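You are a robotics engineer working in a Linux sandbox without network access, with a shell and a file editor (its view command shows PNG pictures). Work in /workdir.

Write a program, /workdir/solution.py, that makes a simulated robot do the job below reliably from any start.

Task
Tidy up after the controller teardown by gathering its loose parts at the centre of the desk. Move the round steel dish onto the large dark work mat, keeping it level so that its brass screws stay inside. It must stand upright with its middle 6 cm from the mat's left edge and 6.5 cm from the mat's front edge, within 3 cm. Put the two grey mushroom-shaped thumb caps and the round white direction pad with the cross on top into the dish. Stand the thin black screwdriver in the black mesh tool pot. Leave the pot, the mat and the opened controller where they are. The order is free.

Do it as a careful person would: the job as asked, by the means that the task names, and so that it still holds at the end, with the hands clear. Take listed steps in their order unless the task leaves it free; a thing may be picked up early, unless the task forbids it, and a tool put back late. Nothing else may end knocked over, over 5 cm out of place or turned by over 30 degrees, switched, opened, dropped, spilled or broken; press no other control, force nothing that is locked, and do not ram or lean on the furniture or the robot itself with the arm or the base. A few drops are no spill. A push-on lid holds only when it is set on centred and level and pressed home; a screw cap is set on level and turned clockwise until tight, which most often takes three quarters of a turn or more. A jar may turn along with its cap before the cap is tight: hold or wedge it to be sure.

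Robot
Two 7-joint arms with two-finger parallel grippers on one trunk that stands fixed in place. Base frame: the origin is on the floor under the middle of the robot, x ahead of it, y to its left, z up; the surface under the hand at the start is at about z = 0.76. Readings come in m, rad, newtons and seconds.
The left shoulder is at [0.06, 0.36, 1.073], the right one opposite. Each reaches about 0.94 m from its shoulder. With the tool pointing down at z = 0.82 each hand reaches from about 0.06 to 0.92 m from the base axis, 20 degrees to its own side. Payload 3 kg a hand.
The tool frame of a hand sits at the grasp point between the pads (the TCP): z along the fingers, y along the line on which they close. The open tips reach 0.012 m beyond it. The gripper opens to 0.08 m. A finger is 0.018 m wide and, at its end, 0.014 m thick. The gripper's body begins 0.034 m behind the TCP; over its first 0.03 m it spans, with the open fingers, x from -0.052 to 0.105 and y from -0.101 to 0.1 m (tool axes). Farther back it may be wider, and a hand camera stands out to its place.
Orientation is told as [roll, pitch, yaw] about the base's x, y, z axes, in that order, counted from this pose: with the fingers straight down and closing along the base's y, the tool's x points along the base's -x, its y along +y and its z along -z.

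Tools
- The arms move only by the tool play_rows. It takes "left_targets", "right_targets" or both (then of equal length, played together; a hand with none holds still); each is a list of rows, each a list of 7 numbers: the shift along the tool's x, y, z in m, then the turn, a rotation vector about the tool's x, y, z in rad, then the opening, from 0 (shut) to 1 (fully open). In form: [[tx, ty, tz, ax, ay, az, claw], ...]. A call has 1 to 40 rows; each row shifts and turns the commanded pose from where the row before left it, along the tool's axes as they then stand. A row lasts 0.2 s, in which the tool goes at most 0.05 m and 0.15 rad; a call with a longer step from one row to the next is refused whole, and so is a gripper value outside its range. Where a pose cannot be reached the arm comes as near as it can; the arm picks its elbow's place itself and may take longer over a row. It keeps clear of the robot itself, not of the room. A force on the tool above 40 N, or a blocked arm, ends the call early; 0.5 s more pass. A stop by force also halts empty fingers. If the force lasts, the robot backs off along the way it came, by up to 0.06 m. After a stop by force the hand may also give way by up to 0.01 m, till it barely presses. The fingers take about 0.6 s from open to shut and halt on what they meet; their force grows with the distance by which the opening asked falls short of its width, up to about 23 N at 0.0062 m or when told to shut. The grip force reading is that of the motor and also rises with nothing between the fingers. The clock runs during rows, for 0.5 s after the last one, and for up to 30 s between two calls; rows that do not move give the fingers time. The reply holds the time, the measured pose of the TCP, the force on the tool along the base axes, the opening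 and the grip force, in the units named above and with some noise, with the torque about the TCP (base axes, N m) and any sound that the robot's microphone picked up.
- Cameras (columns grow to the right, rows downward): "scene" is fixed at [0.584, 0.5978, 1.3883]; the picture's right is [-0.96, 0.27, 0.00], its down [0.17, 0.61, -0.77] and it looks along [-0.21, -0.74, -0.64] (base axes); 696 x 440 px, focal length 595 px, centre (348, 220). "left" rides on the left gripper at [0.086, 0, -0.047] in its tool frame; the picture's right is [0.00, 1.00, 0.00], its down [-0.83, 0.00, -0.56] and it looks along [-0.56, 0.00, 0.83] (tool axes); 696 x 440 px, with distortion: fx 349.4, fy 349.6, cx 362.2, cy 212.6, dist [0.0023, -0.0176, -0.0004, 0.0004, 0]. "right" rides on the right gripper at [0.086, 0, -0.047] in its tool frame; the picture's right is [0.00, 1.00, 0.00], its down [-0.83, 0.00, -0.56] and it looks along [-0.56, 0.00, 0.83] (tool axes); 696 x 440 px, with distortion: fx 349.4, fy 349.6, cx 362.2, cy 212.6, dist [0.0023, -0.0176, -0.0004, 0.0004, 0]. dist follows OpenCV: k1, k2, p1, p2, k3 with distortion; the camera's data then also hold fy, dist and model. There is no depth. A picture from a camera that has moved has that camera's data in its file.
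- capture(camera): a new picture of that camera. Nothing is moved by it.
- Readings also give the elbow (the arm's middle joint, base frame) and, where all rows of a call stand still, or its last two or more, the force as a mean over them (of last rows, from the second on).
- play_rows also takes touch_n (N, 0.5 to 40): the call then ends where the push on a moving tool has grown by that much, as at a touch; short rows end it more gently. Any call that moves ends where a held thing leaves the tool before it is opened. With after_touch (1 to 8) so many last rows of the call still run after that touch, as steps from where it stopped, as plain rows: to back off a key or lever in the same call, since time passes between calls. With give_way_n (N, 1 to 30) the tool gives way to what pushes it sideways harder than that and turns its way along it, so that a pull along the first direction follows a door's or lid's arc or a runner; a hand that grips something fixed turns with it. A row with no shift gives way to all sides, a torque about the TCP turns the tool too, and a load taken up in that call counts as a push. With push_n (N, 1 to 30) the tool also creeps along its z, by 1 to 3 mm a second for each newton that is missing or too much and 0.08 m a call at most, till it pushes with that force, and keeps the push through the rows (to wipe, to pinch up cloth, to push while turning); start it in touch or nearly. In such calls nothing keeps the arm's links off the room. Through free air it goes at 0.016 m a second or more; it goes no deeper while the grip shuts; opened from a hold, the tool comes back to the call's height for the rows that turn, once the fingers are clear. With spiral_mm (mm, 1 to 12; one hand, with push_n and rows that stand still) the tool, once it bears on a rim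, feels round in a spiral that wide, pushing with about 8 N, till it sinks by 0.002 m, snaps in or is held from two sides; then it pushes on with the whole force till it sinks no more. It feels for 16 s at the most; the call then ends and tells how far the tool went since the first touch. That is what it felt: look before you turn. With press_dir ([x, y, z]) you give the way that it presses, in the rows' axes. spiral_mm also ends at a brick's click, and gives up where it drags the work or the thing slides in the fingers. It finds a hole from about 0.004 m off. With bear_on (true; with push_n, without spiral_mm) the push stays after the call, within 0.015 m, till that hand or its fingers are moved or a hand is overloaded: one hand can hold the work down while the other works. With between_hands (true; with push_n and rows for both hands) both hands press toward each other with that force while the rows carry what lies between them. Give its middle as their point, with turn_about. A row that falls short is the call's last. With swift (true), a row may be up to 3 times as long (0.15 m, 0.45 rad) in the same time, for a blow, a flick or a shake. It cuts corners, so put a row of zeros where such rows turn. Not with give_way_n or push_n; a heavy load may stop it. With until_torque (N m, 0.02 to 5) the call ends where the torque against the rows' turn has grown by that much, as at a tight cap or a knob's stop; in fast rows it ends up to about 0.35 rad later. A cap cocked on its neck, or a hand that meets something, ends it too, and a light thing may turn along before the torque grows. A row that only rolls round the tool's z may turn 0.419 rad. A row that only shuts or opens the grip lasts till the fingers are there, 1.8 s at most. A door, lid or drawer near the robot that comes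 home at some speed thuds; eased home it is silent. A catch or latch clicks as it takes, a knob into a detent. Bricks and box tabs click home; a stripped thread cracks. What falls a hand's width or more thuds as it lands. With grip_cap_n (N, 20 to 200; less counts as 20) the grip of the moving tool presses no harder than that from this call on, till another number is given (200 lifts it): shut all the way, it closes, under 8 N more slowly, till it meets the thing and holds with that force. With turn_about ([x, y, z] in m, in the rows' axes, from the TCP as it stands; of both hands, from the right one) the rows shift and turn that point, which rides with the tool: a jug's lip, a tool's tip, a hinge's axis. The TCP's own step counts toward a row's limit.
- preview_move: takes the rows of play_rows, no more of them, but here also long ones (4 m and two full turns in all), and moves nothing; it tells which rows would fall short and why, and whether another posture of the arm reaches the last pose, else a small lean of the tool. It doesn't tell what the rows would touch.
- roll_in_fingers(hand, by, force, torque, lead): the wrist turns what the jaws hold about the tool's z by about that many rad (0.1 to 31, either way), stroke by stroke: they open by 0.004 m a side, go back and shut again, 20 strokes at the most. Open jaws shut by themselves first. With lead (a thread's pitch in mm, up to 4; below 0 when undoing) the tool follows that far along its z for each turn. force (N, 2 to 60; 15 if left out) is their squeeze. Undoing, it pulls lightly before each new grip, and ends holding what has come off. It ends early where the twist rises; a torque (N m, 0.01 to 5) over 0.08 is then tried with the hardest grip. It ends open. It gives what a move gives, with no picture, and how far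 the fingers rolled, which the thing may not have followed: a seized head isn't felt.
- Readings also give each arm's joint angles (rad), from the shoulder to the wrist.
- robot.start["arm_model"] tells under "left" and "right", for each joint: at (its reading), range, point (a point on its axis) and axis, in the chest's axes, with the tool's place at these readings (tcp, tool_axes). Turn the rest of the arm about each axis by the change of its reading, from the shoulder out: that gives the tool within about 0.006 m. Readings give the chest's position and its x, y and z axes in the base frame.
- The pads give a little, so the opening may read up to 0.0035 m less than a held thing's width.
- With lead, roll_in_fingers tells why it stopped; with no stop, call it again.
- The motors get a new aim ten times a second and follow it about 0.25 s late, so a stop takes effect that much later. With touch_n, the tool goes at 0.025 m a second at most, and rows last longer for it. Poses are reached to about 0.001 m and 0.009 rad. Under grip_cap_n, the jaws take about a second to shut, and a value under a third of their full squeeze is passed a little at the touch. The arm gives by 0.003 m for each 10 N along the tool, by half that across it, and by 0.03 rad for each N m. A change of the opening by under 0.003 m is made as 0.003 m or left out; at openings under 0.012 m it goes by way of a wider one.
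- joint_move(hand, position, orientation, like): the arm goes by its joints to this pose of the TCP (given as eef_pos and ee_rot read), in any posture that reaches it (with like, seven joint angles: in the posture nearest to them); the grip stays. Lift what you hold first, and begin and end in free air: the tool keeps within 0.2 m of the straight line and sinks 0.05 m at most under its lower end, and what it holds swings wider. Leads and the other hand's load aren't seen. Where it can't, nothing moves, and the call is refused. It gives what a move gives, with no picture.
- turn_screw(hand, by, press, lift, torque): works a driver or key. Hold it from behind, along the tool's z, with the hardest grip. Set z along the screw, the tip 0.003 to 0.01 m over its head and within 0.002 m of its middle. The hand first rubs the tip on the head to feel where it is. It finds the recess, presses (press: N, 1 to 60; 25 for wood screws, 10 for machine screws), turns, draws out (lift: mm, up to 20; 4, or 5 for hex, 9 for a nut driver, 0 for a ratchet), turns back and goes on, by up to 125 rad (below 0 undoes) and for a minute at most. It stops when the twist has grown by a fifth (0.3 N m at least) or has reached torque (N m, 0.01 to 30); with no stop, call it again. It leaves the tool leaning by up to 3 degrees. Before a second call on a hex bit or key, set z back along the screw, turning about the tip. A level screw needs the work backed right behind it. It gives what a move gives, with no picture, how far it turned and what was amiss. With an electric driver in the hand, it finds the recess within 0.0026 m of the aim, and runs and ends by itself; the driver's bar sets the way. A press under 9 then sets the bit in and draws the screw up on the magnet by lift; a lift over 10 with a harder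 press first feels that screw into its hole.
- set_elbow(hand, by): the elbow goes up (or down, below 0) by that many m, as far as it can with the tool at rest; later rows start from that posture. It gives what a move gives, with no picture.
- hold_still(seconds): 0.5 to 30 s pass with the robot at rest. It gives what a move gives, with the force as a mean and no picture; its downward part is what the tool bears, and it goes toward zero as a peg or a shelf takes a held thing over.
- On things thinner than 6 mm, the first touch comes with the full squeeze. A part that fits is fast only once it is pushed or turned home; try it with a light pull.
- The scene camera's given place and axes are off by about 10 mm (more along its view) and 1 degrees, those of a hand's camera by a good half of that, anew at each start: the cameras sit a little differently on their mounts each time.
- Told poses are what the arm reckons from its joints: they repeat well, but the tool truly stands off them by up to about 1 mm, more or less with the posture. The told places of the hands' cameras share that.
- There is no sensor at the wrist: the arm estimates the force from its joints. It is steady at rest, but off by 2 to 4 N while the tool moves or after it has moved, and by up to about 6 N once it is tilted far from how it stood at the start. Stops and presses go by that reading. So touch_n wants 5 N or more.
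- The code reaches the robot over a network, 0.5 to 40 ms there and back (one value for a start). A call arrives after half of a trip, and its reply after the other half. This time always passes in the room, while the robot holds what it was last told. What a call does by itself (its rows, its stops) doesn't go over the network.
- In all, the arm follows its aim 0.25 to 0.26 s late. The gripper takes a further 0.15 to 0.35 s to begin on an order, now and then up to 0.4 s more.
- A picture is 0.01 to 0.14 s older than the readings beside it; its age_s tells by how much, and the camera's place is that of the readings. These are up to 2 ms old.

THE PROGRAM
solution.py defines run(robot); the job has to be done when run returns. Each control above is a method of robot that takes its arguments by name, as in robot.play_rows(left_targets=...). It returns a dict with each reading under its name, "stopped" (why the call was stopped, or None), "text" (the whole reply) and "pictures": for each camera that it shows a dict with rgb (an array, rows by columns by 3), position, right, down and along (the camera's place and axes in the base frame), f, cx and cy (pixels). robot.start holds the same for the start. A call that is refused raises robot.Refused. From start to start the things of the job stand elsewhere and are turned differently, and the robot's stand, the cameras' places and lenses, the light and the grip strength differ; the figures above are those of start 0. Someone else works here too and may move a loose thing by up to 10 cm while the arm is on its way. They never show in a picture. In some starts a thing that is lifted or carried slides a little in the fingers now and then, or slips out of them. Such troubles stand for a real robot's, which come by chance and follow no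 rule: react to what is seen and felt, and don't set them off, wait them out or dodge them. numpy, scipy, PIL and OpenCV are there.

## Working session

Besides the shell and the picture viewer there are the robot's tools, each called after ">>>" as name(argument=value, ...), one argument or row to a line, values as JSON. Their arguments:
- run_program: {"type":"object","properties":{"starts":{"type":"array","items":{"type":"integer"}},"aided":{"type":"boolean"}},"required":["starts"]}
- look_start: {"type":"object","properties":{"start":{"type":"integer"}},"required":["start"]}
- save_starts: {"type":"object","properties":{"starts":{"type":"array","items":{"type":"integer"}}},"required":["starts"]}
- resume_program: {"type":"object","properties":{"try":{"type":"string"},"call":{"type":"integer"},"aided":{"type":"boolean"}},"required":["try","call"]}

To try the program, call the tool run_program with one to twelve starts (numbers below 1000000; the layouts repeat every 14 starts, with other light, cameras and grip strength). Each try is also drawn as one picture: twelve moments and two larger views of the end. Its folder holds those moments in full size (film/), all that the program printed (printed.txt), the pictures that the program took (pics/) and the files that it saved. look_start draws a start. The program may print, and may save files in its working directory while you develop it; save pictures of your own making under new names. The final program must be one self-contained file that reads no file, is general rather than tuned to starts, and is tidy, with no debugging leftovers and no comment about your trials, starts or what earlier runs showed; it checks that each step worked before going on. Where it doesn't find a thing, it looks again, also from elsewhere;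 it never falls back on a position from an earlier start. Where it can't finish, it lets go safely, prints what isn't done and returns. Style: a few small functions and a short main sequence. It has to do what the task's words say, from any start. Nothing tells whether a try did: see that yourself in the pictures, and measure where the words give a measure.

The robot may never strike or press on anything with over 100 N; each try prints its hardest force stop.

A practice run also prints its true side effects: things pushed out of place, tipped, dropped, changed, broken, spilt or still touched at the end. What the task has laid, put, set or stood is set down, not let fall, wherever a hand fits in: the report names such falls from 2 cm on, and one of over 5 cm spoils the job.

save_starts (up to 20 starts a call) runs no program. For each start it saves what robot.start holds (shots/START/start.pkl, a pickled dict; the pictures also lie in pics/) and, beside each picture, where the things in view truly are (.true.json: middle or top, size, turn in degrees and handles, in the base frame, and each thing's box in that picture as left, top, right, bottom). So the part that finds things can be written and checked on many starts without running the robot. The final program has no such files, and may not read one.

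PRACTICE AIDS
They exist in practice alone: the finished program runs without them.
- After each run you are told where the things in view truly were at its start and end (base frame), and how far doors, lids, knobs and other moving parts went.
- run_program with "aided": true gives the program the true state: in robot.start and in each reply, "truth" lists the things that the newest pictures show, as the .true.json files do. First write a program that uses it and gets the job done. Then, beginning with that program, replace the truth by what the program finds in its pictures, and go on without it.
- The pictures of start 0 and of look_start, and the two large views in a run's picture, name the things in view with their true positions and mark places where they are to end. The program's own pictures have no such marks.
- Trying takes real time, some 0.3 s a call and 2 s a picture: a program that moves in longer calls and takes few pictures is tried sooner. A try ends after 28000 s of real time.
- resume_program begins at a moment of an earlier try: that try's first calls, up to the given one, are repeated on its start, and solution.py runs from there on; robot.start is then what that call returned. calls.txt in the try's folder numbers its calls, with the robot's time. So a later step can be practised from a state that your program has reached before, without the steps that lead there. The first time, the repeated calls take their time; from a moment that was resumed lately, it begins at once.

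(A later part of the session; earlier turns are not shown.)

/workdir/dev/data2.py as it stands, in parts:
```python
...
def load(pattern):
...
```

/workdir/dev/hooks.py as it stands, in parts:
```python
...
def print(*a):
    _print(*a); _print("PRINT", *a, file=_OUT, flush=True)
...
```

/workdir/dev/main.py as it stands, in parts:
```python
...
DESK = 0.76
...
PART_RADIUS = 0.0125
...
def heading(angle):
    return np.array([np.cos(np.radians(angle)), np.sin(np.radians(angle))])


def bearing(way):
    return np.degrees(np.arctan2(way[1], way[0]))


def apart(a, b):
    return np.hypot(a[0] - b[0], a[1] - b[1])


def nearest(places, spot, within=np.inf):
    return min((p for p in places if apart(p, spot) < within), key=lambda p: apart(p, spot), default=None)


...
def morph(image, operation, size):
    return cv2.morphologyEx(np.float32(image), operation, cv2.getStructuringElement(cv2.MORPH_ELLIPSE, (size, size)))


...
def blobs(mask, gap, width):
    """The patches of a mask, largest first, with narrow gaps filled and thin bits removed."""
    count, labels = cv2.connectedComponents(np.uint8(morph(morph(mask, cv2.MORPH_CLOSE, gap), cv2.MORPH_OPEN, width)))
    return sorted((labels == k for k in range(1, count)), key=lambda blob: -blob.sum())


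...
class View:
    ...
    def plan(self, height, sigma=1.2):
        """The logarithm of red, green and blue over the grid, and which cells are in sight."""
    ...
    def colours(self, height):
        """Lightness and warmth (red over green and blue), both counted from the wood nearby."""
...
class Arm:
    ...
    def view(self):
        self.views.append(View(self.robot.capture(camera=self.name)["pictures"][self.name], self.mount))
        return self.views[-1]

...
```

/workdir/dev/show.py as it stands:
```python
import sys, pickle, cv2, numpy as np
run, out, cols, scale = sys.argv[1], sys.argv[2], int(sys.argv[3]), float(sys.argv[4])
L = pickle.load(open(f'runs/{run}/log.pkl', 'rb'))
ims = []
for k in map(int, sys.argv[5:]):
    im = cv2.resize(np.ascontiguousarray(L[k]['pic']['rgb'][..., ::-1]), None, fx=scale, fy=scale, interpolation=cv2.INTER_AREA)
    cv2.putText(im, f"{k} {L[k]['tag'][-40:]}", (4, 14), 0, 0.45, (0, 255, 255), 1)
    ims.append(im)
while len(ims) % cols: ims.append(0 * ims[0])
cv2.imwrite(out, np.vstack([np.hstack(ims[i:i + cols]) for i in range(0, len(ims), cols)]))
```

View /workdir/dev/g.png

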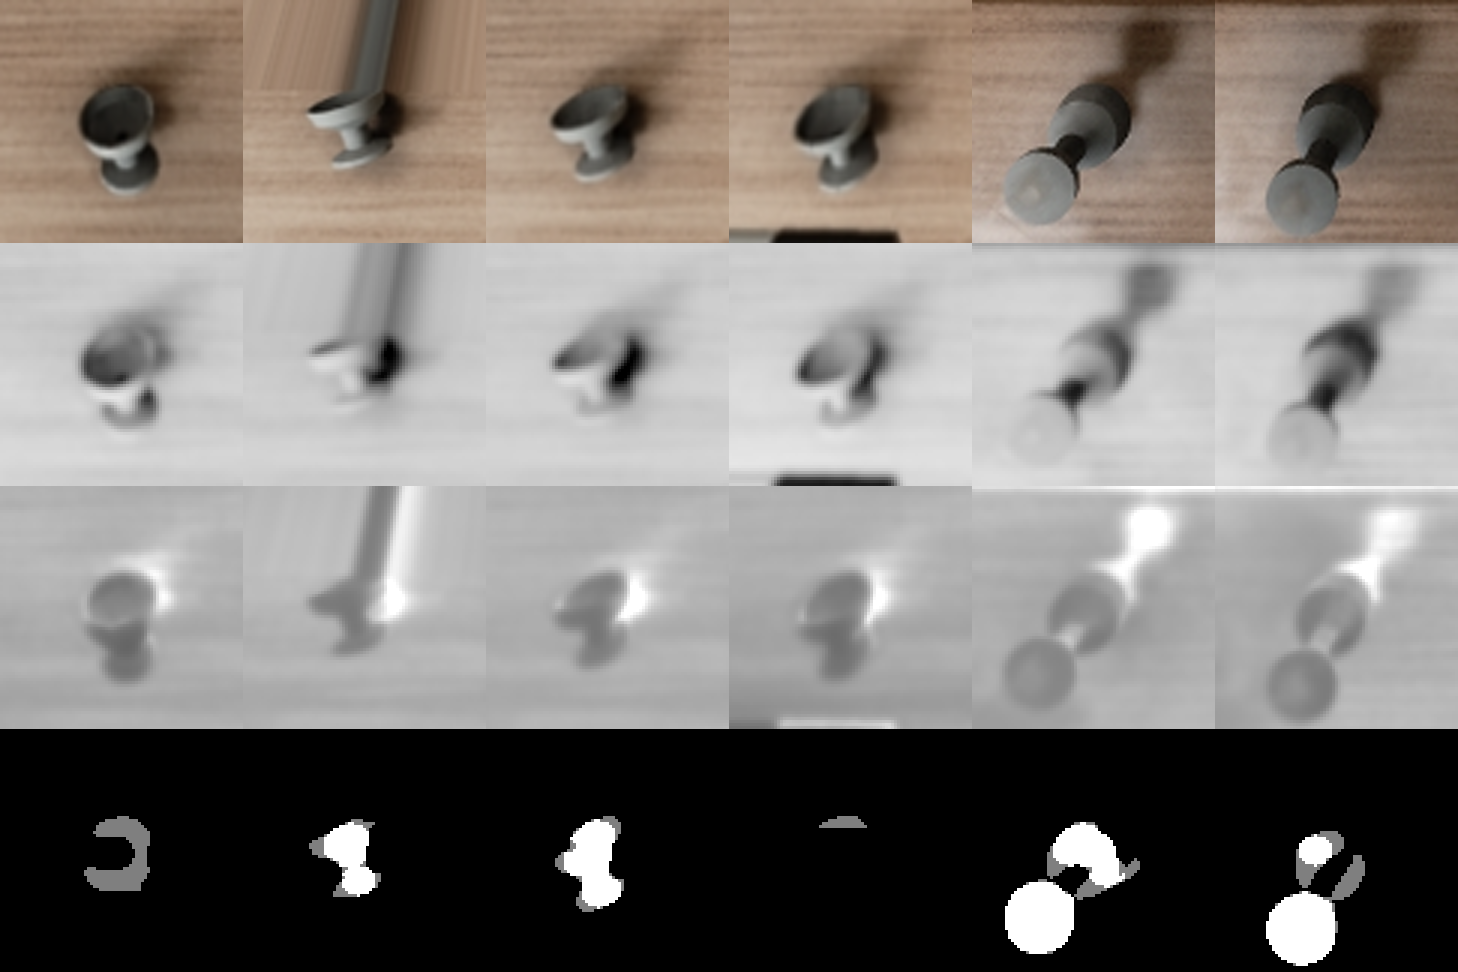

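```bash
cd /workdir/dev && cat > t_fp2.py <<'E'
from data2 import *
from main import *
import main, sys, os, pickle
from multiprocessing import Pool
def cands(view, dark):
    light, warmth, seen = view.colours(0.002)
    inside = morph(np.pad(seen, 1), cv2.MORPH_ERODE, 7)[1:-1, 1:-1]
    out = {}
    for d in dark:
      out[d] = []
      for blob in blobs(seen & (light > d) & (warmth < -0.1) & (warmth > -0.5), 7, 11):
        cells = view.grid[blob]
        middle = cells.mean(0)
        short, long = sorted(cv2.minAreaRect(np.float32(cells))[1])
        slant, away = apart(middle, view.place) / (view.place[2] - DESK), heading(bearing(middle - view.place[:2]))
        contrast = np.median(np.abs(warmth[morph(blob, cv2.MORPH_DILATE, 13) > blob] - np.median(warmth[blob])))
        if inside[blob].all() and short < 0.045 and long < 0.08:
            out[d].append(dict(p=middle + (((cells - middle) @ away).min() + PART_RADIUS - 0.001) * away, short=short, long=long, slant=slant, contrast=contrast, l80=np.percentile(light[blob], 80), w=np.median(warmth[blob]), area=blob.sum()))
    return out
def job(run):
    f = f'/workdir/runs/{run}/cands.pkl'
    if os.path.exists(f): return pickle.load(open(f, 'rb'))
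    R = []
    for l in load(run):
        if l['tag'].endswith('survey') or 'pick_part' in l['tag'] or 'collect' in l['tag']:
            v = view(l)
            _, seen = v.plan(0.002)
            vis = {k: bool(seen[apart(v.grid.T, t['centre']).T < 0.03].sum() > 2750) for k, t in l['truth'].items() if k in ('pad', 'cap0', 'cap1')}
            R.append(dict(run=run, i=l['i'], tag=l['tag'], truth=l['truth'], vis=vis, place=v.place, pose=l['pose'], c=cands(v, (-1.2, -1.8, -2.4, -3.5))))
    pickle.dump(R, open(f, 'wb'))
    return R
def everything():
    runs = [f.split('/')[-2] for f in sorted(glob.glob('/workdir/runs/0*/log.pkl')) if f.split('/')[-2] >= '009']
    with Pool(2) as p: return sum(p.map(job, runs), [])
if __name__ == '__main__':
    R = everything(); print(len(R))
E
cat > t_fp3.py <<'E'
from t_fp2 import *
R = everything()
def ev(d, least, l80=-9, show=False, wide=0.032, ln=0.035):
    fp, miss, err, lying = [], [], [], [0, 0]
    for r in R:
        T = r['truth']
        if 'mat' not in T or 'dish' not in T: continue
        hover = r['tag'].endswith('close_in')
        C = [c for c in r['c'][d] if c['contrast'] > 0.1 and least * (0.6 if hover else 1) < c['short'] < wide and c['long'] < ln + 0.02 * c['slant'] and c['l80'] > l80]
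        def thr(p):
            if 'pot' not in T: return False
            ray = np.linspace(p, p + (r['place'][:2] - p) * 0.098 / (r['place'][2] - DESK), 10)
            return nearest(ray, T['pot']['centre'], 0.04) is not None
        C = [c for c in C if apart(c['p'], T['dish']['centre']) > 0.06 and c['p'][0] < T['mat']['top'][0] + 0.04 and c['p'][1] > -0.3 and not thr(c['p'])]
        P = {k: np.array(T[k]['centre']) for k in ('pad', 'cap0', 'cap1') if k in T}
        if not hover:
          for c in C:
            if nearest(P.values(), c['p'], 0.02) is None: fp.append((r['run'], r['i'], c))
        for k, p in P.items():
            if r['vis'].get(k) and apart(p, T['dish']['centre']) > 0.07 and not thr(p[:2]) and not r['tag'].endswith('survey'):
                q = nearest([c['p'] for c in C], p, 0.015)
                if T[k]['tilt'] > 30 and k != 'pad': lying[0] += q is not None; lying[1] += 1
                if q is None: miss.append((r['run'], r['i'], k, T[k]['tilt'], hover))
                else: err.append(apart(q, p))
    print(d, least, l80, 'fp', len(fp), 'miss', sum(not m[4] for m in miss), 'hovermiss', sum(m[4] for m in miss), 'of', len(err), 'err', np.percentile(err, [50, 95, 99]).round(4), 'lying', lying)
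    if show:
        for a, b, c in fp: print('  FP', a, b, {k: np.round(v, 3) for k, v in c.items()})
        print('  MISS', miss)
if __name__ == '__main__':
    for d in (-1.2, -1.8, -2.4, -3.5):
        for least in (0.019, 0.015):
            ev(d, least)
E
time python3 t_fp3.py
```

```text
-1.2 0.019 -9 fp 1 miss 9 hovermiss 9 of 289 err [0.0014 0.0036 0.0081] lying [0, 4]
-1.2 0.015 -9 fp 2 miss 3 hovermiss 9 of 295 err [0.0014 0.0037 0.0081] lying [4, 4]
-1.8 0.019 -9 fp 2 miss 7 hovermiss 4 of 296 err [0.0014 0.0036 0.006 ] lying [2, 4]
-1.8 0.015 -9 fp 3 miss 3 hovermiss 4 of 300 err [0.0014 0.0037 0.0061] lying [4, 4]
-2.4 0.019 -9 fp 0 miss 7 hovermiss 4 of 296 err [0.0014 0.0036 0.006 ] lying [2, 4]
-2.4 0.015 -9 fp 1 miss 3 hovermiss 4 of 300 err [0.0014 0.0037 0.0061] lying [4, 4]
-3.5 0.019 -9 fp 2 miss 7 hovermiss 4 of 296 err [0.0014 0.0036 0.006 ] lying [2, 4]
-3.5 0.015 -9 fp 3 miss 3 hovermiss 4 of 300 err [0.0014 0.0037 0.0061] lying [4, 4]
real	0m38.864s
user	1m4.561s
sys	0m1.832s
```

```bash
cd /workdir/dev && python3 - <<'E'
from t_fp3 import *
ev(-2.4,0.015,show=True); ev(-1.8,0.015,show=True); ev(-3.5,0.013,show=True)
for r in R:
    for k in ('cap0','cap1'):
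        if k in r['truth'] and r['truth'][k]['tilt']>30:
            for c in r['c'][-2.4]:
                if apart(c['p'],r['truth'][k]['centre'])<0.02: print(r['run'],r['i'],{k: np.round(v, 3) for k, v in c.items()})
E
```

```text
-2.4 0.015 -9 fp 1 miss 3 hovermiss 4 of 300 err [0.0014 0.0037 0.0061] lying [4, 4]
  FP 011_start37 2 {'p': array([ 0.73 , -0.128]), 'short': np.float64(0.017), 'long': np.float64(0.018), 'slant': np.float64(1.378), 'contrast': np.float32(0.301), 'l80': np.float32(-0.289), 'w': np.float32(-0.263), 'area': np.int64(269)}
  MISS [('009_start20', 10, 'cap1', 0, False), ('017_start44', 13, 'cap0', 0, False), ('018_start48', 13, 'cap1', 0, False), ('018_start55', 23, 'cap1', 0, True), ('018_start55', 25, 'cap1', 0, True), ('018_start55', 39, 'cap1', 0, True), ('018_start55', 41, 'cap1', 0, True)]
-1.8 0.015 -9 fp 3 miss 3 hovermiss 4 of 300 err [0.0014 0.0037 0.0061] lying [4, 4]
  FP 009_start24 0 {'p': array([ 0.732, -0.136]), 'short': np.float64(0.02), 'long': np.float64(0.051), 'slant': np.float64(1.264), 'contrast': np.float32(0.216), 'l80': np.float32(-0.763), 'w': np.float32(-0.364), 'area': np.int64(796)}
  FP 011_start37 0 {'p': array([ 0.732, -0.136]), 'short': np.float64(0.018), 'long': np.float64(0.039), 'slant': np.float64(1.272), 'contrast': np.float32(0.194), 'l80': np.float32(-0.716), 'w': np.float32(-0.448), 'area': np.int64(597)}
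  FP 011_start38 0 {'p': array([ 0.731, -0.134]), 'short': np.float64(0.021), 'long': np.float64(0.052), 'slant': np.float64(1.279), 'contrast': np.float32(0.178), 'l80': np.float32(-0.738), 'w': np.float32(-0.348), 'area': np.int64(833)}
  MISS [('009_start20', 10, 'cap1', 0, False), ('017_start44', 13, 'cap0', 0, False), ('018_start48', 13, 'cap1', 0, False), ('018_start55', 23, 'cap1', 0, True), ('018_start55', 25, 'cap1', 0, True), ('018_start55', 39, 'cap1', 0, True), ('018_start55', 41, 'cap1', 0, True)]
-3.5 0.013 -9 fp 5 miss 3 hovermiss 4 of 300 err [0.0014 0.0037 0.0061] lying [4, 4]
  FP 009_start23 2 {'p': array([ 0.733, -0.127]), 'short': np.float64(0.023), 'long': np.float64(0.025), 'slant': np.float64(1.339), 'contrast': np.float32(0.281), 'l80': np.float32(-0.609), 'w': np.float32(-0.304), 'area': np.int64(501)}
  FP 011_start34 17 {'p': array([ 0.78, -0.08]), 'short': np.float64(0.023), 'long': np.float64(0.031), 'slant': np.float64(1.098), 'contrast': np.float32(0.201), 'l80': np.float32(-0.814), 'w': np.float32(-0.362), 'area': np.int64(560)}
  FP 017_start43 3 {'p': array([ 0.634, -0.186]), 'short': np.float64(0.017), 'long': np.float64(0.032), 'slant': np.float64(1.004), 'contrast': np.float32(0.325), 'l80': np.float32(-1.084), 'w': np.float32(-0.368), 'area': np.int64(484)}
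  FP 017_start43 3 {'p': array([ 0.651, -0.141]), 'short': np.float64(0.015), 'long': np.float64(0.018), 'slant': np.float64(1.125), 'contrast': np.float32(0.134), 'l80': np.float32(-1.516), 'w': np.float32(-0.477), 'area': np.int64(234)}
  FP 018_start48 3 {'p': array([ 0.31, -0.19]), 'short': np.float64(0.015), 'long': np.float64(0.016), 'slant': np.float64(0.531), 'contrast': np.float32(0.122), 'l80': np.float32(-3.005), 'w': np.float32(-0.141), 'area': np.int64(204)}
  MISS [('009_start20', 10, 'cap1', 0, False), ('017_start44', 13, 'cap0', 0, False), ('018_start48', 13, 'cap1', 0, False), ('018_start55', 23, 'cap1', 0, True), ('018_start55', 25, 'cap1', 0, True), ('018_start55', 39, 'cap1', 0, True), ('018_start55', 41, 'cap1', 0, True)]
018_start48 28 {'p': array([ 0.588, -0.085]), 'short': np.float64(0.018), 'long': np.float64(0.029), 'slant': np.float64(0.522), 'contrast': np.float32(0.161), 'l80': np.float32(-0.084), 'w': np.float32(-0.186), 'area': np.int64(392)}
018_start48 35 {'p': array([ 0.587, -0.085]), 'short': np.float64(0.019), 'long': np.float64(0.03), 'slant': np.float64(0.519), 'contrast': np.float32(0.164), 'l80': np.float32(-0.07), 'w': np.float32(-0.186), 'area': np.int64(417)}
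018_start48 42 {'p': array([ 0.587, -0.085]), 'short': np.float64(0.019), 'long': np.float64(0.03), 'slant': np.float64(0.518), 'contrast': np.float32(0.164), 'l80': np.float32(-0.082), 'w': np.float32(-0.186), 'area': np.int64(412)}
018_start48 49 {'p': array([ 0.587, -0.084]), 'short': np.float64(0.02), 'long': np.float64(0.03), 'slant': np.float64(0.52), 'contrast': np.float32(0.167), 'l80': np.float32(-0.087), 'w': np.float32(-0.184), 'area': np.int64(424)}
```

```bash
cd /workdir && tail -16 runs/018_start49/calls.txt | cut -c1-150; cat > solution.py <<'E'
import numpy as np
from scipy.spatial.transform import Rotation
def run(robot):
    r = robot.start
    A = Rotation.from_euler('xyz', r['left_ee_rot']).as_matrix() @ np.diag([-1., 1, -1])
    d = A.T @ (np.array([0.628, 0.087, 0.7965]) - r['left_eef_pos']) / 12
    for k in range(6):
        r = robot.play_rows(left_targets=[[*d, 0, 0, 0, 0]] * 2)
        T = {t['name']: t for t in r['truth']}
        print(np.round(r['left_eef_pos'], 3), np.round(r['left_force']), r['left_grip_width'], [T['screw dish'][k] for k in ('centre', 'tilt', 'yaw', 'foot_top_z')], T.get('black work mat'))
E
```

```text
183 294.9 s capture
184 296.9 s play_rows
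185 297.0 s capture
186 297.2 s preview_move
187 300.3 s play_rows
188 300.3 s capture
189 302.9 s play_rows
190 304.5 s play_rows
191 306.6 s play_rows
192 309.6 s play_rows
193 311.9 s play_rows
194 313.9 s play_rows
195 315.6 s play_rows
196 318.8 s play_rows
197 318.8 s capture
198 323.2 s play_rows
```

>>> resume_program(
  try="018_start49",
  call=191,
  aided=true,
)

```text
start 49: the program ran to its end; ended at 313 s after 6 calls; force stops 0; side effects: dish is still touched; picture: runs/019_start49/film.png
truly, at the start (base frame, m): screw dish middle [0.498, 0.287, 0.772], turned 41.0 degrees; black work mat top [0.643, 0.04, 0.763], turned -90.0 degrees; black precision screwdriver middle [0.647, -0.137, 0.769], turned 161.0 degrees; tool pot middle [0.391, -0.256, 0.809], turned 68.0 degrees; white direction pad middle [0.36, 0.032, 0.764], turned -31.0 degrees; used thumb cap middle [0.544, 0.065, 0.77], turned -151.0 degrees; used thumb cap middle [0.431, -0.041, 0.77], turned 112.0 degrees; right motor lead middle [0.701, -0.096, 0.792]; foam swab middle [0.662, -0.275, 0.763], turned -8.0 degrees; red battery lead middle [0.714, -0.088, 0.794]; right trigger middle [0.763, -0.127, 0.8], turned to -0.0 degrees (shut 0.0, open 18.0); grey-faced rumble motor middle [0.689, -0.082, 0.772], turned -86.0 degrees; green thumbstick board middle [0.64, -0.395, 0.772], turned -85.0 degrees; silicone heat mat middle [0.638, -0.388, 0.761], turned -88.0 degrees; opened game controller middle [0.741, -0.071, 0.792], turned -107.0 degrees; pouch battery middle [0.697, -0.055, 0.773], turned -62.0 degrees
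truly, at the end (base frame, m): screw dish middle [0.64, 0.04, 0.781], turned 42.0 degrees; black work mat top [0.646, 0.03, 0.763], turned -88.0 degrees; black precision screwdriver middle [0.443, -0.184, 0.766], turned 40.0 degrees; tool pot middle [0.391, -0.257, 0.809], turned 68.0 degrees; white direction pad middle [0.659, 0.052, 0.786], turned 52.0 degrees; used thumb cap middle [0.646, 0.028, 0.793], turned 146.0 degrees; used thumb cap middle [0.623, 0.04, 0.796], turned -169.0 degrees; blue pry tool middle [0.742, 0.065, 0.764], turned -81.0 degrees; silver-faced rumble motor middle [0.716, -0.039, 0.772], turned -92.0 degrees; pouch battery middle [0.703, -0.062, 0.773], turned -60.0 degrees; work mat middle [0.709, -0.06, 0.761], turned -88.0 degrees; inner thumbstick middle [0.747, -0.058, 0.771], turned to -0.0 degrees (shut 0.0, open 22.0); grey-faced rumble motor middle [0.695, -0.09, 0.772], turned -84.0 degrees; red battery lead middle [0.72, -0.094, 0.794]; opened game controller middle [0.747, -0.077, 0.792], turned -105.0 degrees; left trigger middle [0.796, -0.039, 0.799], turned to -0.0 degrees (shut 0.0, open 18.0)
truly, parts that move: right trigger turns from 0 (shut) to 18 (open) degrees: -0 at the start, -0 to -0 on the way, -0 at the end; parts scale tare button slides from 0 (shut) to 2 (open) mm: -0 at the start, -0 to -0 on the way, -0 at the end; soldering station switch slides from 0 (shut) to 10 (open) mm: 0 at the start, 0 to 0 on the way, 0 at the end; soldering temperature dial turns from 0 (shut) to 250 (open) degrees: 130 at the start, 130 to 130 on the way, 130 at the end; inner thumbstick turns from 0 (shut) to 22 (open) degrees: 0 at the start, 0 to 0 on the way, -0 at the end; charge key slides from 0 (shut) to 2 (open) mm: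 -0 at the start, -0 to -0 on the way, -0 at the end; left trigger turns from 0 (shut) to 18 (open) degrees: -0 at the start, -0 to -0 on the way, -0 at the end; right bumper button slides from 0 (shut) to 1 (open) mm: -0 at the start, -0 to -0 on the way, -0 at the end
[0.558 0.208 0.796] [-0.  0. -2.] 0.0023 [[0.573, 0.162, 0.783], 1, 46.0, [0.77, 0.796]] {'name': 'black work mat', 'top': [0.643, 0.04, 0.763], 'size': [0.14, 0.124], 'yaw': -90.0}
[0.572 0.184 0.796] [ 0.  0. -2.] 0.0023 [[0.587, 0.138, 0.783], 1, 46.0, [0.77, 0.796]] {'name': 'black work mat', 'top': [0.643, 0.04, 0.763], 'size': [0.14, 0.124], 'yaw': -90.0}
[0.586 0.161 0.796] [ 0. -2.  1.] 0.0023 [[0.598, 0.113, 0.781], 7, 42.0, [0.76, 0.801]] {'name': 'black work mat', 'top': [0.646, 0.03, 0.763], 'size': [0.14, 0.124], 'yaw': -88.0}
[0.6   0.136 0.796] [-1. -0. -1.] 0.0023 [[0.612, 0.088, 0.781], 7, 42.0, [0.761, 0.802]] {'name': 'black work mat', 'top': [0.646, 0.03, 0.763], 'size': [0.14, 0.124], 'yaw': -88.0}
[0.614 0.112 0.796] [ 0. -1. -1.] 0.0023 [[0.626, 0.064, 0.782], 7, 42.0, [0.761, 0.802]] {'name': 'black work mat', 'top': [0.646, 0.03, 0.763], 'size': [0.14, 0.124], 'yaw': -88.0}
[0.628 0.088 0.796] [-0. -1. -0.] 0.0023 [[0.64, 0.04, 0.781], 7, 42.0, [0.761, 0.802]] {'name': 'black work mat', 'top': [0.646, 0.03, 0.763], 'size': [0.14, 0.124], 'yaw': -88.0}
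```

```bash
cd /workdir && python3 dev/show.py 018_start49 dev/g.png 2 1 50 53 54 55
```

```text
(no output)
```

View /workdir/dev/g.png

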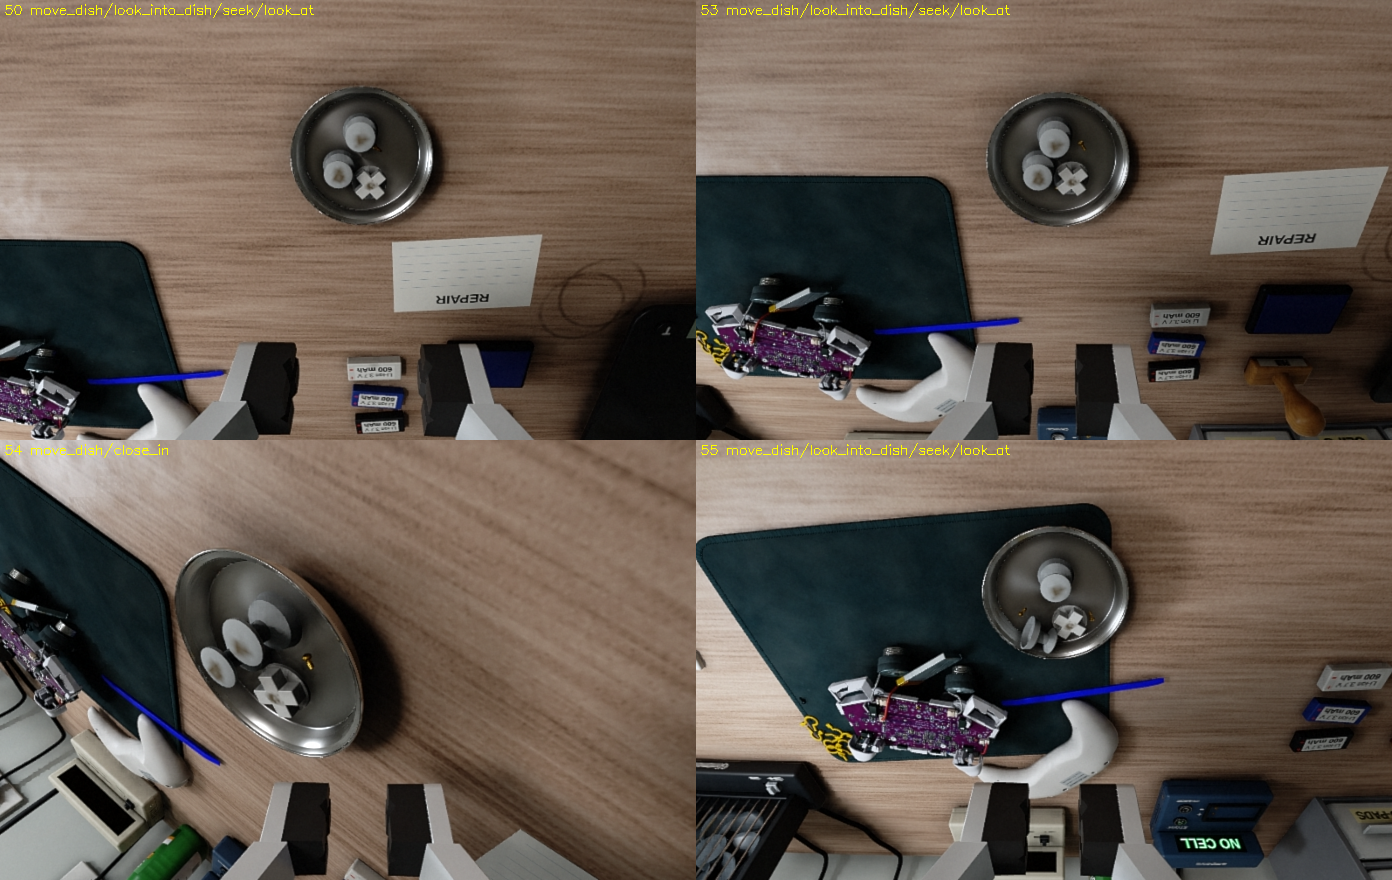

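```bash
cd /workdir && sed -i 's/    d = A.T @ (np.array(\[0.628, 0.087, 0.7965\])/    r = robot.play_rows(left_targets=[[*A.T @ [0, 0, 0.004], 0, 0, 0, 0]] * 2)\n    d = A.T @ (np.array([0.628, 0.087, 0.8045])/' solution.py && cat solution.py | head -8; grep -h -A1 " move_dish \[" runs/011_*/out.txt runs/017_*/out.txt | grep "T dish" | awk '{print $5}' | tr '\n' ' '
```

```text
import numpy as np
from scipy.spatial.transform import Rotation
def run(robot):
    r = robot.start
    A = Rotation.from_euler('xyz', r['left_ee_rot']).as_matrix() @ np.diag([-1., 1, -1])
    r = robot.play_rows(left_targets=[[*A.T @ [0, 0, 0.004], 0, 0, 0, 0]] * 2)
    d = A.T @ (np.array([0.628, 0.087, 0.8045]) - r['left_eef_pos']) / 12
    for k in range(6):
0.783] 0.784] 0.775] 0.783] 0.784] 0.775] 0.782] 0.786] 0.775] 0.782] 0.786] 0.775] 0.78] 0.779] 0.775] 0.784] 0.784] 0.775] 0.781] 0.785] 0.775] 0.782] 0.784] 0.775] 0.781] 0.784] 0.775] 0.781] 0.786] 0.775] 0.782] 0.784] 0.775] 0.783] 0.783] 0.775] 0.783] 0.784] 0.776] 0.781] 0.783] 0.775] 0.784] 0.785] 0.775] 0.782] 0.78] 0.775] 0.783] 0.786] 0.775] 0.784] 0.785] 0.775] 
```

>>> resume_program(
  try="018_start49",
  call=191,
  aided=true,
)

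```text
start 49: the program ran to its end; ended at 315 s after 7 calls; force stops 0; side effects: dish is still touched; picture: runs/020_start49/film.png
truly, at the start (base frame, m): screw dish middle [0.498, 0.287, 0.772], turned 41.0 degrees; black work mat top [0.643, 0.04, 0.763], turned -90.0 degrees; black precision screwdriver middle [0.647, -0.137, 0.769], turned 161.0 degrees; tool pot middle [0.391, -0.256, 0.809], turned 68.0 degrees; white direction pad middle [0.36, 0.032, 0.764], turned -31.0 degrees; used thumb cap middle [0.544, 0.065, 0.77], turned -151.0 degrees; used thumb cap middle [0.431, -0.041, 0.77], turned 112.0 degrees; right motor lead middle [0.701, -0.096, 0.792]; foam swab middle [0.662, -0.275, 0.763], turned -8.0 degrees; red battery lead middle [0.714, -0.088, 0.794]; right trigger middle [0.763, -0.127, 0.8], turned to -0.0 degrees (shut 0.0, open 18.0); grey-faced rumble motor middle [0.689, -0.082, 0.772], turned -86.0 degrees; green thumbstick board middle [0.64, -0.395, 0.772], turned -85.0 degrees; silicone heat mat middle [0.638, -0.388, 0.761], turned -88.0 degrees; opened game controller middle [0.741, -0.071, 0.792], turned -107.0 degrees; pouch battery middle [0.697, -0.055, 0.773], turned -62.0 degrees
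truly, at the end (base frame, m): screw dish middle [0.641, 0.038, 0.781], turned 43.0 degrees; black work mat top [0.645, 0.034, 0.763], turned -89.0 degrees; black precision screwdriver middle [0.443, -0.184, 0.766], turned 40.0 degrees; tool pot middle [0.391, -0.257, 0.809], turned 68.0 degrees; white direction pad middle [0.669, 0.039, 0.783], turned 44.0 degrees; used thumb cap middle [0.651, 0.036, 0.792], turned -165.0 degrees; used thumb cap middle [0.632, 0.03, 0.793], turned -143.0 degrees; brass screw middle [0.661, 0.056, 0.783], turned -129.0 degrees; blue pry tool middle [0.742, 0.066, 0.764], turned -82.0 degrees; silver-faced rumble motor middle [0.714, -0.036, 0.772], turned -93.0 degrees; left motor lead middle [0.724, -0.038, 0.789]; left motor plug middle [0.731, -0.039, 0.795], turned -106.0 degrees; pouch battery middle [0.7, -0.06, 0.773], turned -61.0 degrees; work mat middle [0.706, -0.058, 0.761], turned -89.0 degrees; side lead plug middle [0.767, -0.02, 0.795], turned -106.0 degrees; red side lead middle [0.777, -0.024, 0.796]
truly, parts that move: right trigger turns from 0 (shut) to 18 (open) degrees: -0 at the start, -0 to -0 on the way, -0 at the end
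[0.558 0.209 0.804] [ 0. -0. -1.] 0.0023 [[0.573, 0.163, 0.79], 1, 46.0, [0.777, 0.804]] {'name': 'black work mat', 'top': [0.643, 0.04, 0.763], 'size': [0.14, 0.124], 'yaw': -90.0}
[0.572 0.185 0.805] [-0. -0. -2.] 0.0023 [[0.587, 0.139, 0.791], 1, 46.0, [0.778, 0.804]] {'name': 'black work mat', 'top': [0.643, 0.04, 0.763], 'size': [0.14, 0.124], 'yaw': -90.0}
[0.586 0.162 0.804] [-1. -0. -1.] 0.002 [[0.599, 0.113, 0.789], 6, 42.0, [0.769, 0.808]] {'name': 'black work mat', 'top': [0.645, 0.034, 0.763], 'size': [0.14, 0.124], 'yaw': -89.0}
[0.6   0.136 0.804] [ 0. -2. -2.] 0.002 [[0.612, 0.087, 0.789], 6, 42.0, [0.77, 0.808]] {'name': 'black work mat', 'top': [0.645, 0.034, 0.763], 'size': [0.14, 0.124], 'yaw': -89.0}
[0.614 0.112 0.804] [ 1. -0. -1.] 0.0017 [[0.627, 0.062, 0.78], 8, 43.0, [0.76, 0.8]] {'name': 'black work mat', 'top': [0.645, 0.034, 0.763], 'size': [0.14, 0.124], 'yaw': -89.0}
[0.628 0.088 0.806] [-1. -1. -2.] 0.0017 [[0.641, 0.038, 0.781], 8, 43.0, [0.76, 0.801]] {'name': 'black work mat', 'top': [0.645, 0.034, 0.763], 'size': [0.14, 0.124], 'yaw': -89.0}
```

```bash
cd /workdir && cat > solution.py <<'E'
import numpy as np
from scipy.spatial.transform import Rotation
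def run(robot):
    r = robot.start
    A = Rotation.from_euler('xyz', r['left_ee_rot']).as_matrix() @ np.diag([-1., 1, -1])
    def go(d, n):
        r = robot.play_rows(left_targets=[[*A.T @ d / n, 0, 0, 0, 0]] * n)
        T = {t['name']: t for t in r['truth']}
        print(np.round(r['left_eef_pos'], 3), np.round(r['left_force']), r['left_grip_width'], [T['screw dish'][k] for k in ('centre', 'tilt', 'yaw')], T.get('black work mat', {}).get('top'))
    for k in range(5): go(np.array([-0.028, 0, 0]), 2)
    go(np.array([0.14, 0, 0]), 10)
    go(np.array([0.028, -0.048, 0]), 4)
    for k in range(8): go(np.array([0.014, -0.024, 0]) / 6, 1)
E
```

```text
(no output)
```

>>> resume_program(
  try="018_start49",
  call=191,
  aided=true,
)

```text
start 49: the program ran to its end; ended at 321 s after 15 calls; force stops 0; side effects: dish is still touched; picture: runs/021_start49/film.png
truly, at the start (base frame, m): screw dish middle [0.498, 0.287, 0.772], turned 41.0 degrees; black work mat top [0.643, 0.04, 0.763], turned -90.0 degrees; black precision screwdriver middle [0.647, -0.137, 0.769], turned 161.0 degrees; tool pot middle [0.391, -0.256, 0.809], turned 68.0 degrees; white direction pad middle [0.36, 0.032, 0.764], turned -31.0 degrees; used thumb cap middle [0.544, 0.065, 0.77], turned -151.0 degrees; used thumb cap middle [0.431, -0.041, 0.77], turned 112.0 degrees; right motor lead middle [0.701, -0.096, 0.792]; foam swab middle [0.662, -0.275, 0.763], turned -8.0 degrees; red battery lead middle [0.714, -0.088, 0.794]; right trigger middle [0.763, -0.127, 0.8], turned to -0.0 degrees (shut 0.0, open 18.0); grey-faced rumble motor middle [0.689, -0.082, 0.772], turned -86.0 degrees; green thumbstick board middle [0.64, -0.395, 0.772],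 turned -85.0 degrees; silicone heat mat middle [0.638, -0.388, 0.761], turned -88.0 degrees; opened game controller middle [0.741, -0.071, 0.792], turned -107.0 degrees; pouch battery middle [0.697, -0.055, 0.773], turned -62.0 degrees
truly, at the end (base frame, m): screw dish middle [0.611, 0.106, 0.777], turned 49.0 degrees; black work mat top [0.643, 0.04, 0.763], turned -90.0 degrees; black precision screwdriver middle [0.443, -0.184, 0.766], turned 40.0 degrees; tool pot middle [0.391, -0.257, 0.809], turned 68.0 degrees; white direction pad middle [0.62, 0.114, 0.785], turned 31.0 degrees; used thumb cap middle [0.613, 0.092, 0.79], turned 153.0 degrees; used thumb cap middle [0.591, 0.102, 0.788], turned -160.0 degrees; brass screw middle [0.596, 0.125, 0.781], turned 139.0 degrees; blue pry tool middle [0.741, 0.07, 0.764], turned -83.0 degrees; silver-faced rumble motor middle [0.711, -0.032, 0.772], turned -94.0 degrees; left motor lead middle [0.721, -0.034, 0.789]; left motor plug middle [0.728, -0.035, 0.795], turned -107.0 degrees; pouch battery middle [0.697, -0.055, 0.773], turned -62.0 degrees; work mat middle [0.703, -0.053, 0.761], turned -90.0 degrees; side lead plug middle [0.765, -0.016, 0.795], turned -107.0 degrees; red side lead middle [0.775, -0.02, 0.796]
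truly, parts that move: right trigger turns from 0 (shut) to 18 (open) degrees: -0 at the start, -0 to -0 on the way, -0 at the end
[0.516 0.232 0.796] [ 1. -0. -2.] 0.0023 [[0.531, 0.186, 0.783], 1, 46.0] [0.643, 0.04, 0.763]
[0.487 0.233 0.796] [ 1. -1. -1.] 0.0023 [[0.502, 0.186, 0.782], 1, 46.0] [0.643, 0.04, 0.763]
[0.46  0.232 0.796] [ 1. -1. -2.] 0.002 [[0.48, 0.185, 0.777], 5, 49.0] [0.643, 0.04, 0.763]
[0.432 0.233 0.796] [ 1. -1. -2.] 0.0017 [[0.452, 0.185, 0.777], 5, 49.0] [0.643, 0.04, 0.763]
[0.404 0.233 0.796] [ 1. -0. -2.] 0.0017 [[0.424, 0.185, 0.776], 5, 49.0] [0.643, 0.04, 0.763]
[0.544 0.233 0.796] [ 0. -1. -2.] 0.0017 [[0.564, 0.185, 0.777], 5, 49.0] [0.643, 0.04, 0.763]
[0.572 0.185 0.796] [-0.  0. -2.] 0.0017 [[0.592, 0.137, 0.776], 5, 49.0] [0.643, 0.04, 0.763]
[0.575 0.181 0.796] [ 0. -1. -1.] 0.0017 [[0.594, 0.134, 0.777], 5, 49.0] [0.643, 0.04, 0.763]
[0.577 0.177 0.796] [ 0. -0. -2.] 0.0017 [[0.597, 0.129, 0.777], 5, 49.0] [0.643, 0.04, 0.763]
[0.579 0.173 0.796] [ 0. -1. -2.] 0.0017 [[0.599, 0.126, 0.776], 5, 49.0] [0.643, 0.04, 0.763]
[0.581 0.17  0.796] [-0.  1. -2.] 0.0017 [[0.601, 0.123, 0.777], 5, 49.0] [0.643, 0.04, 0.763]
[0.584 0.165 0.796] [-0. -1. -1.] 0.0017 [[0.604, 0.117, 0.777], 5, 49.0] [0.643, 0.04, 0.763]
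[0.586 0.162 0.796] [ 0. -0. -1.] 0.0017 [[0.606, 0.114, 0.777], 5, 49.0] [0.643, 0.04, 0.763]
[0.588 0.157 0.796] [-1. -0. -1.] 0.0017 [[0.608, 0.11, 0.777], 5, 49.0] [0.643, 0.04, 0.763]
[0.591 0.154 0.796] [-0.  0. -1.] 0.0017 [[0.611, 0.106, 0.777], 5, 49.0] [0.643, 0.04, 0.763]
```

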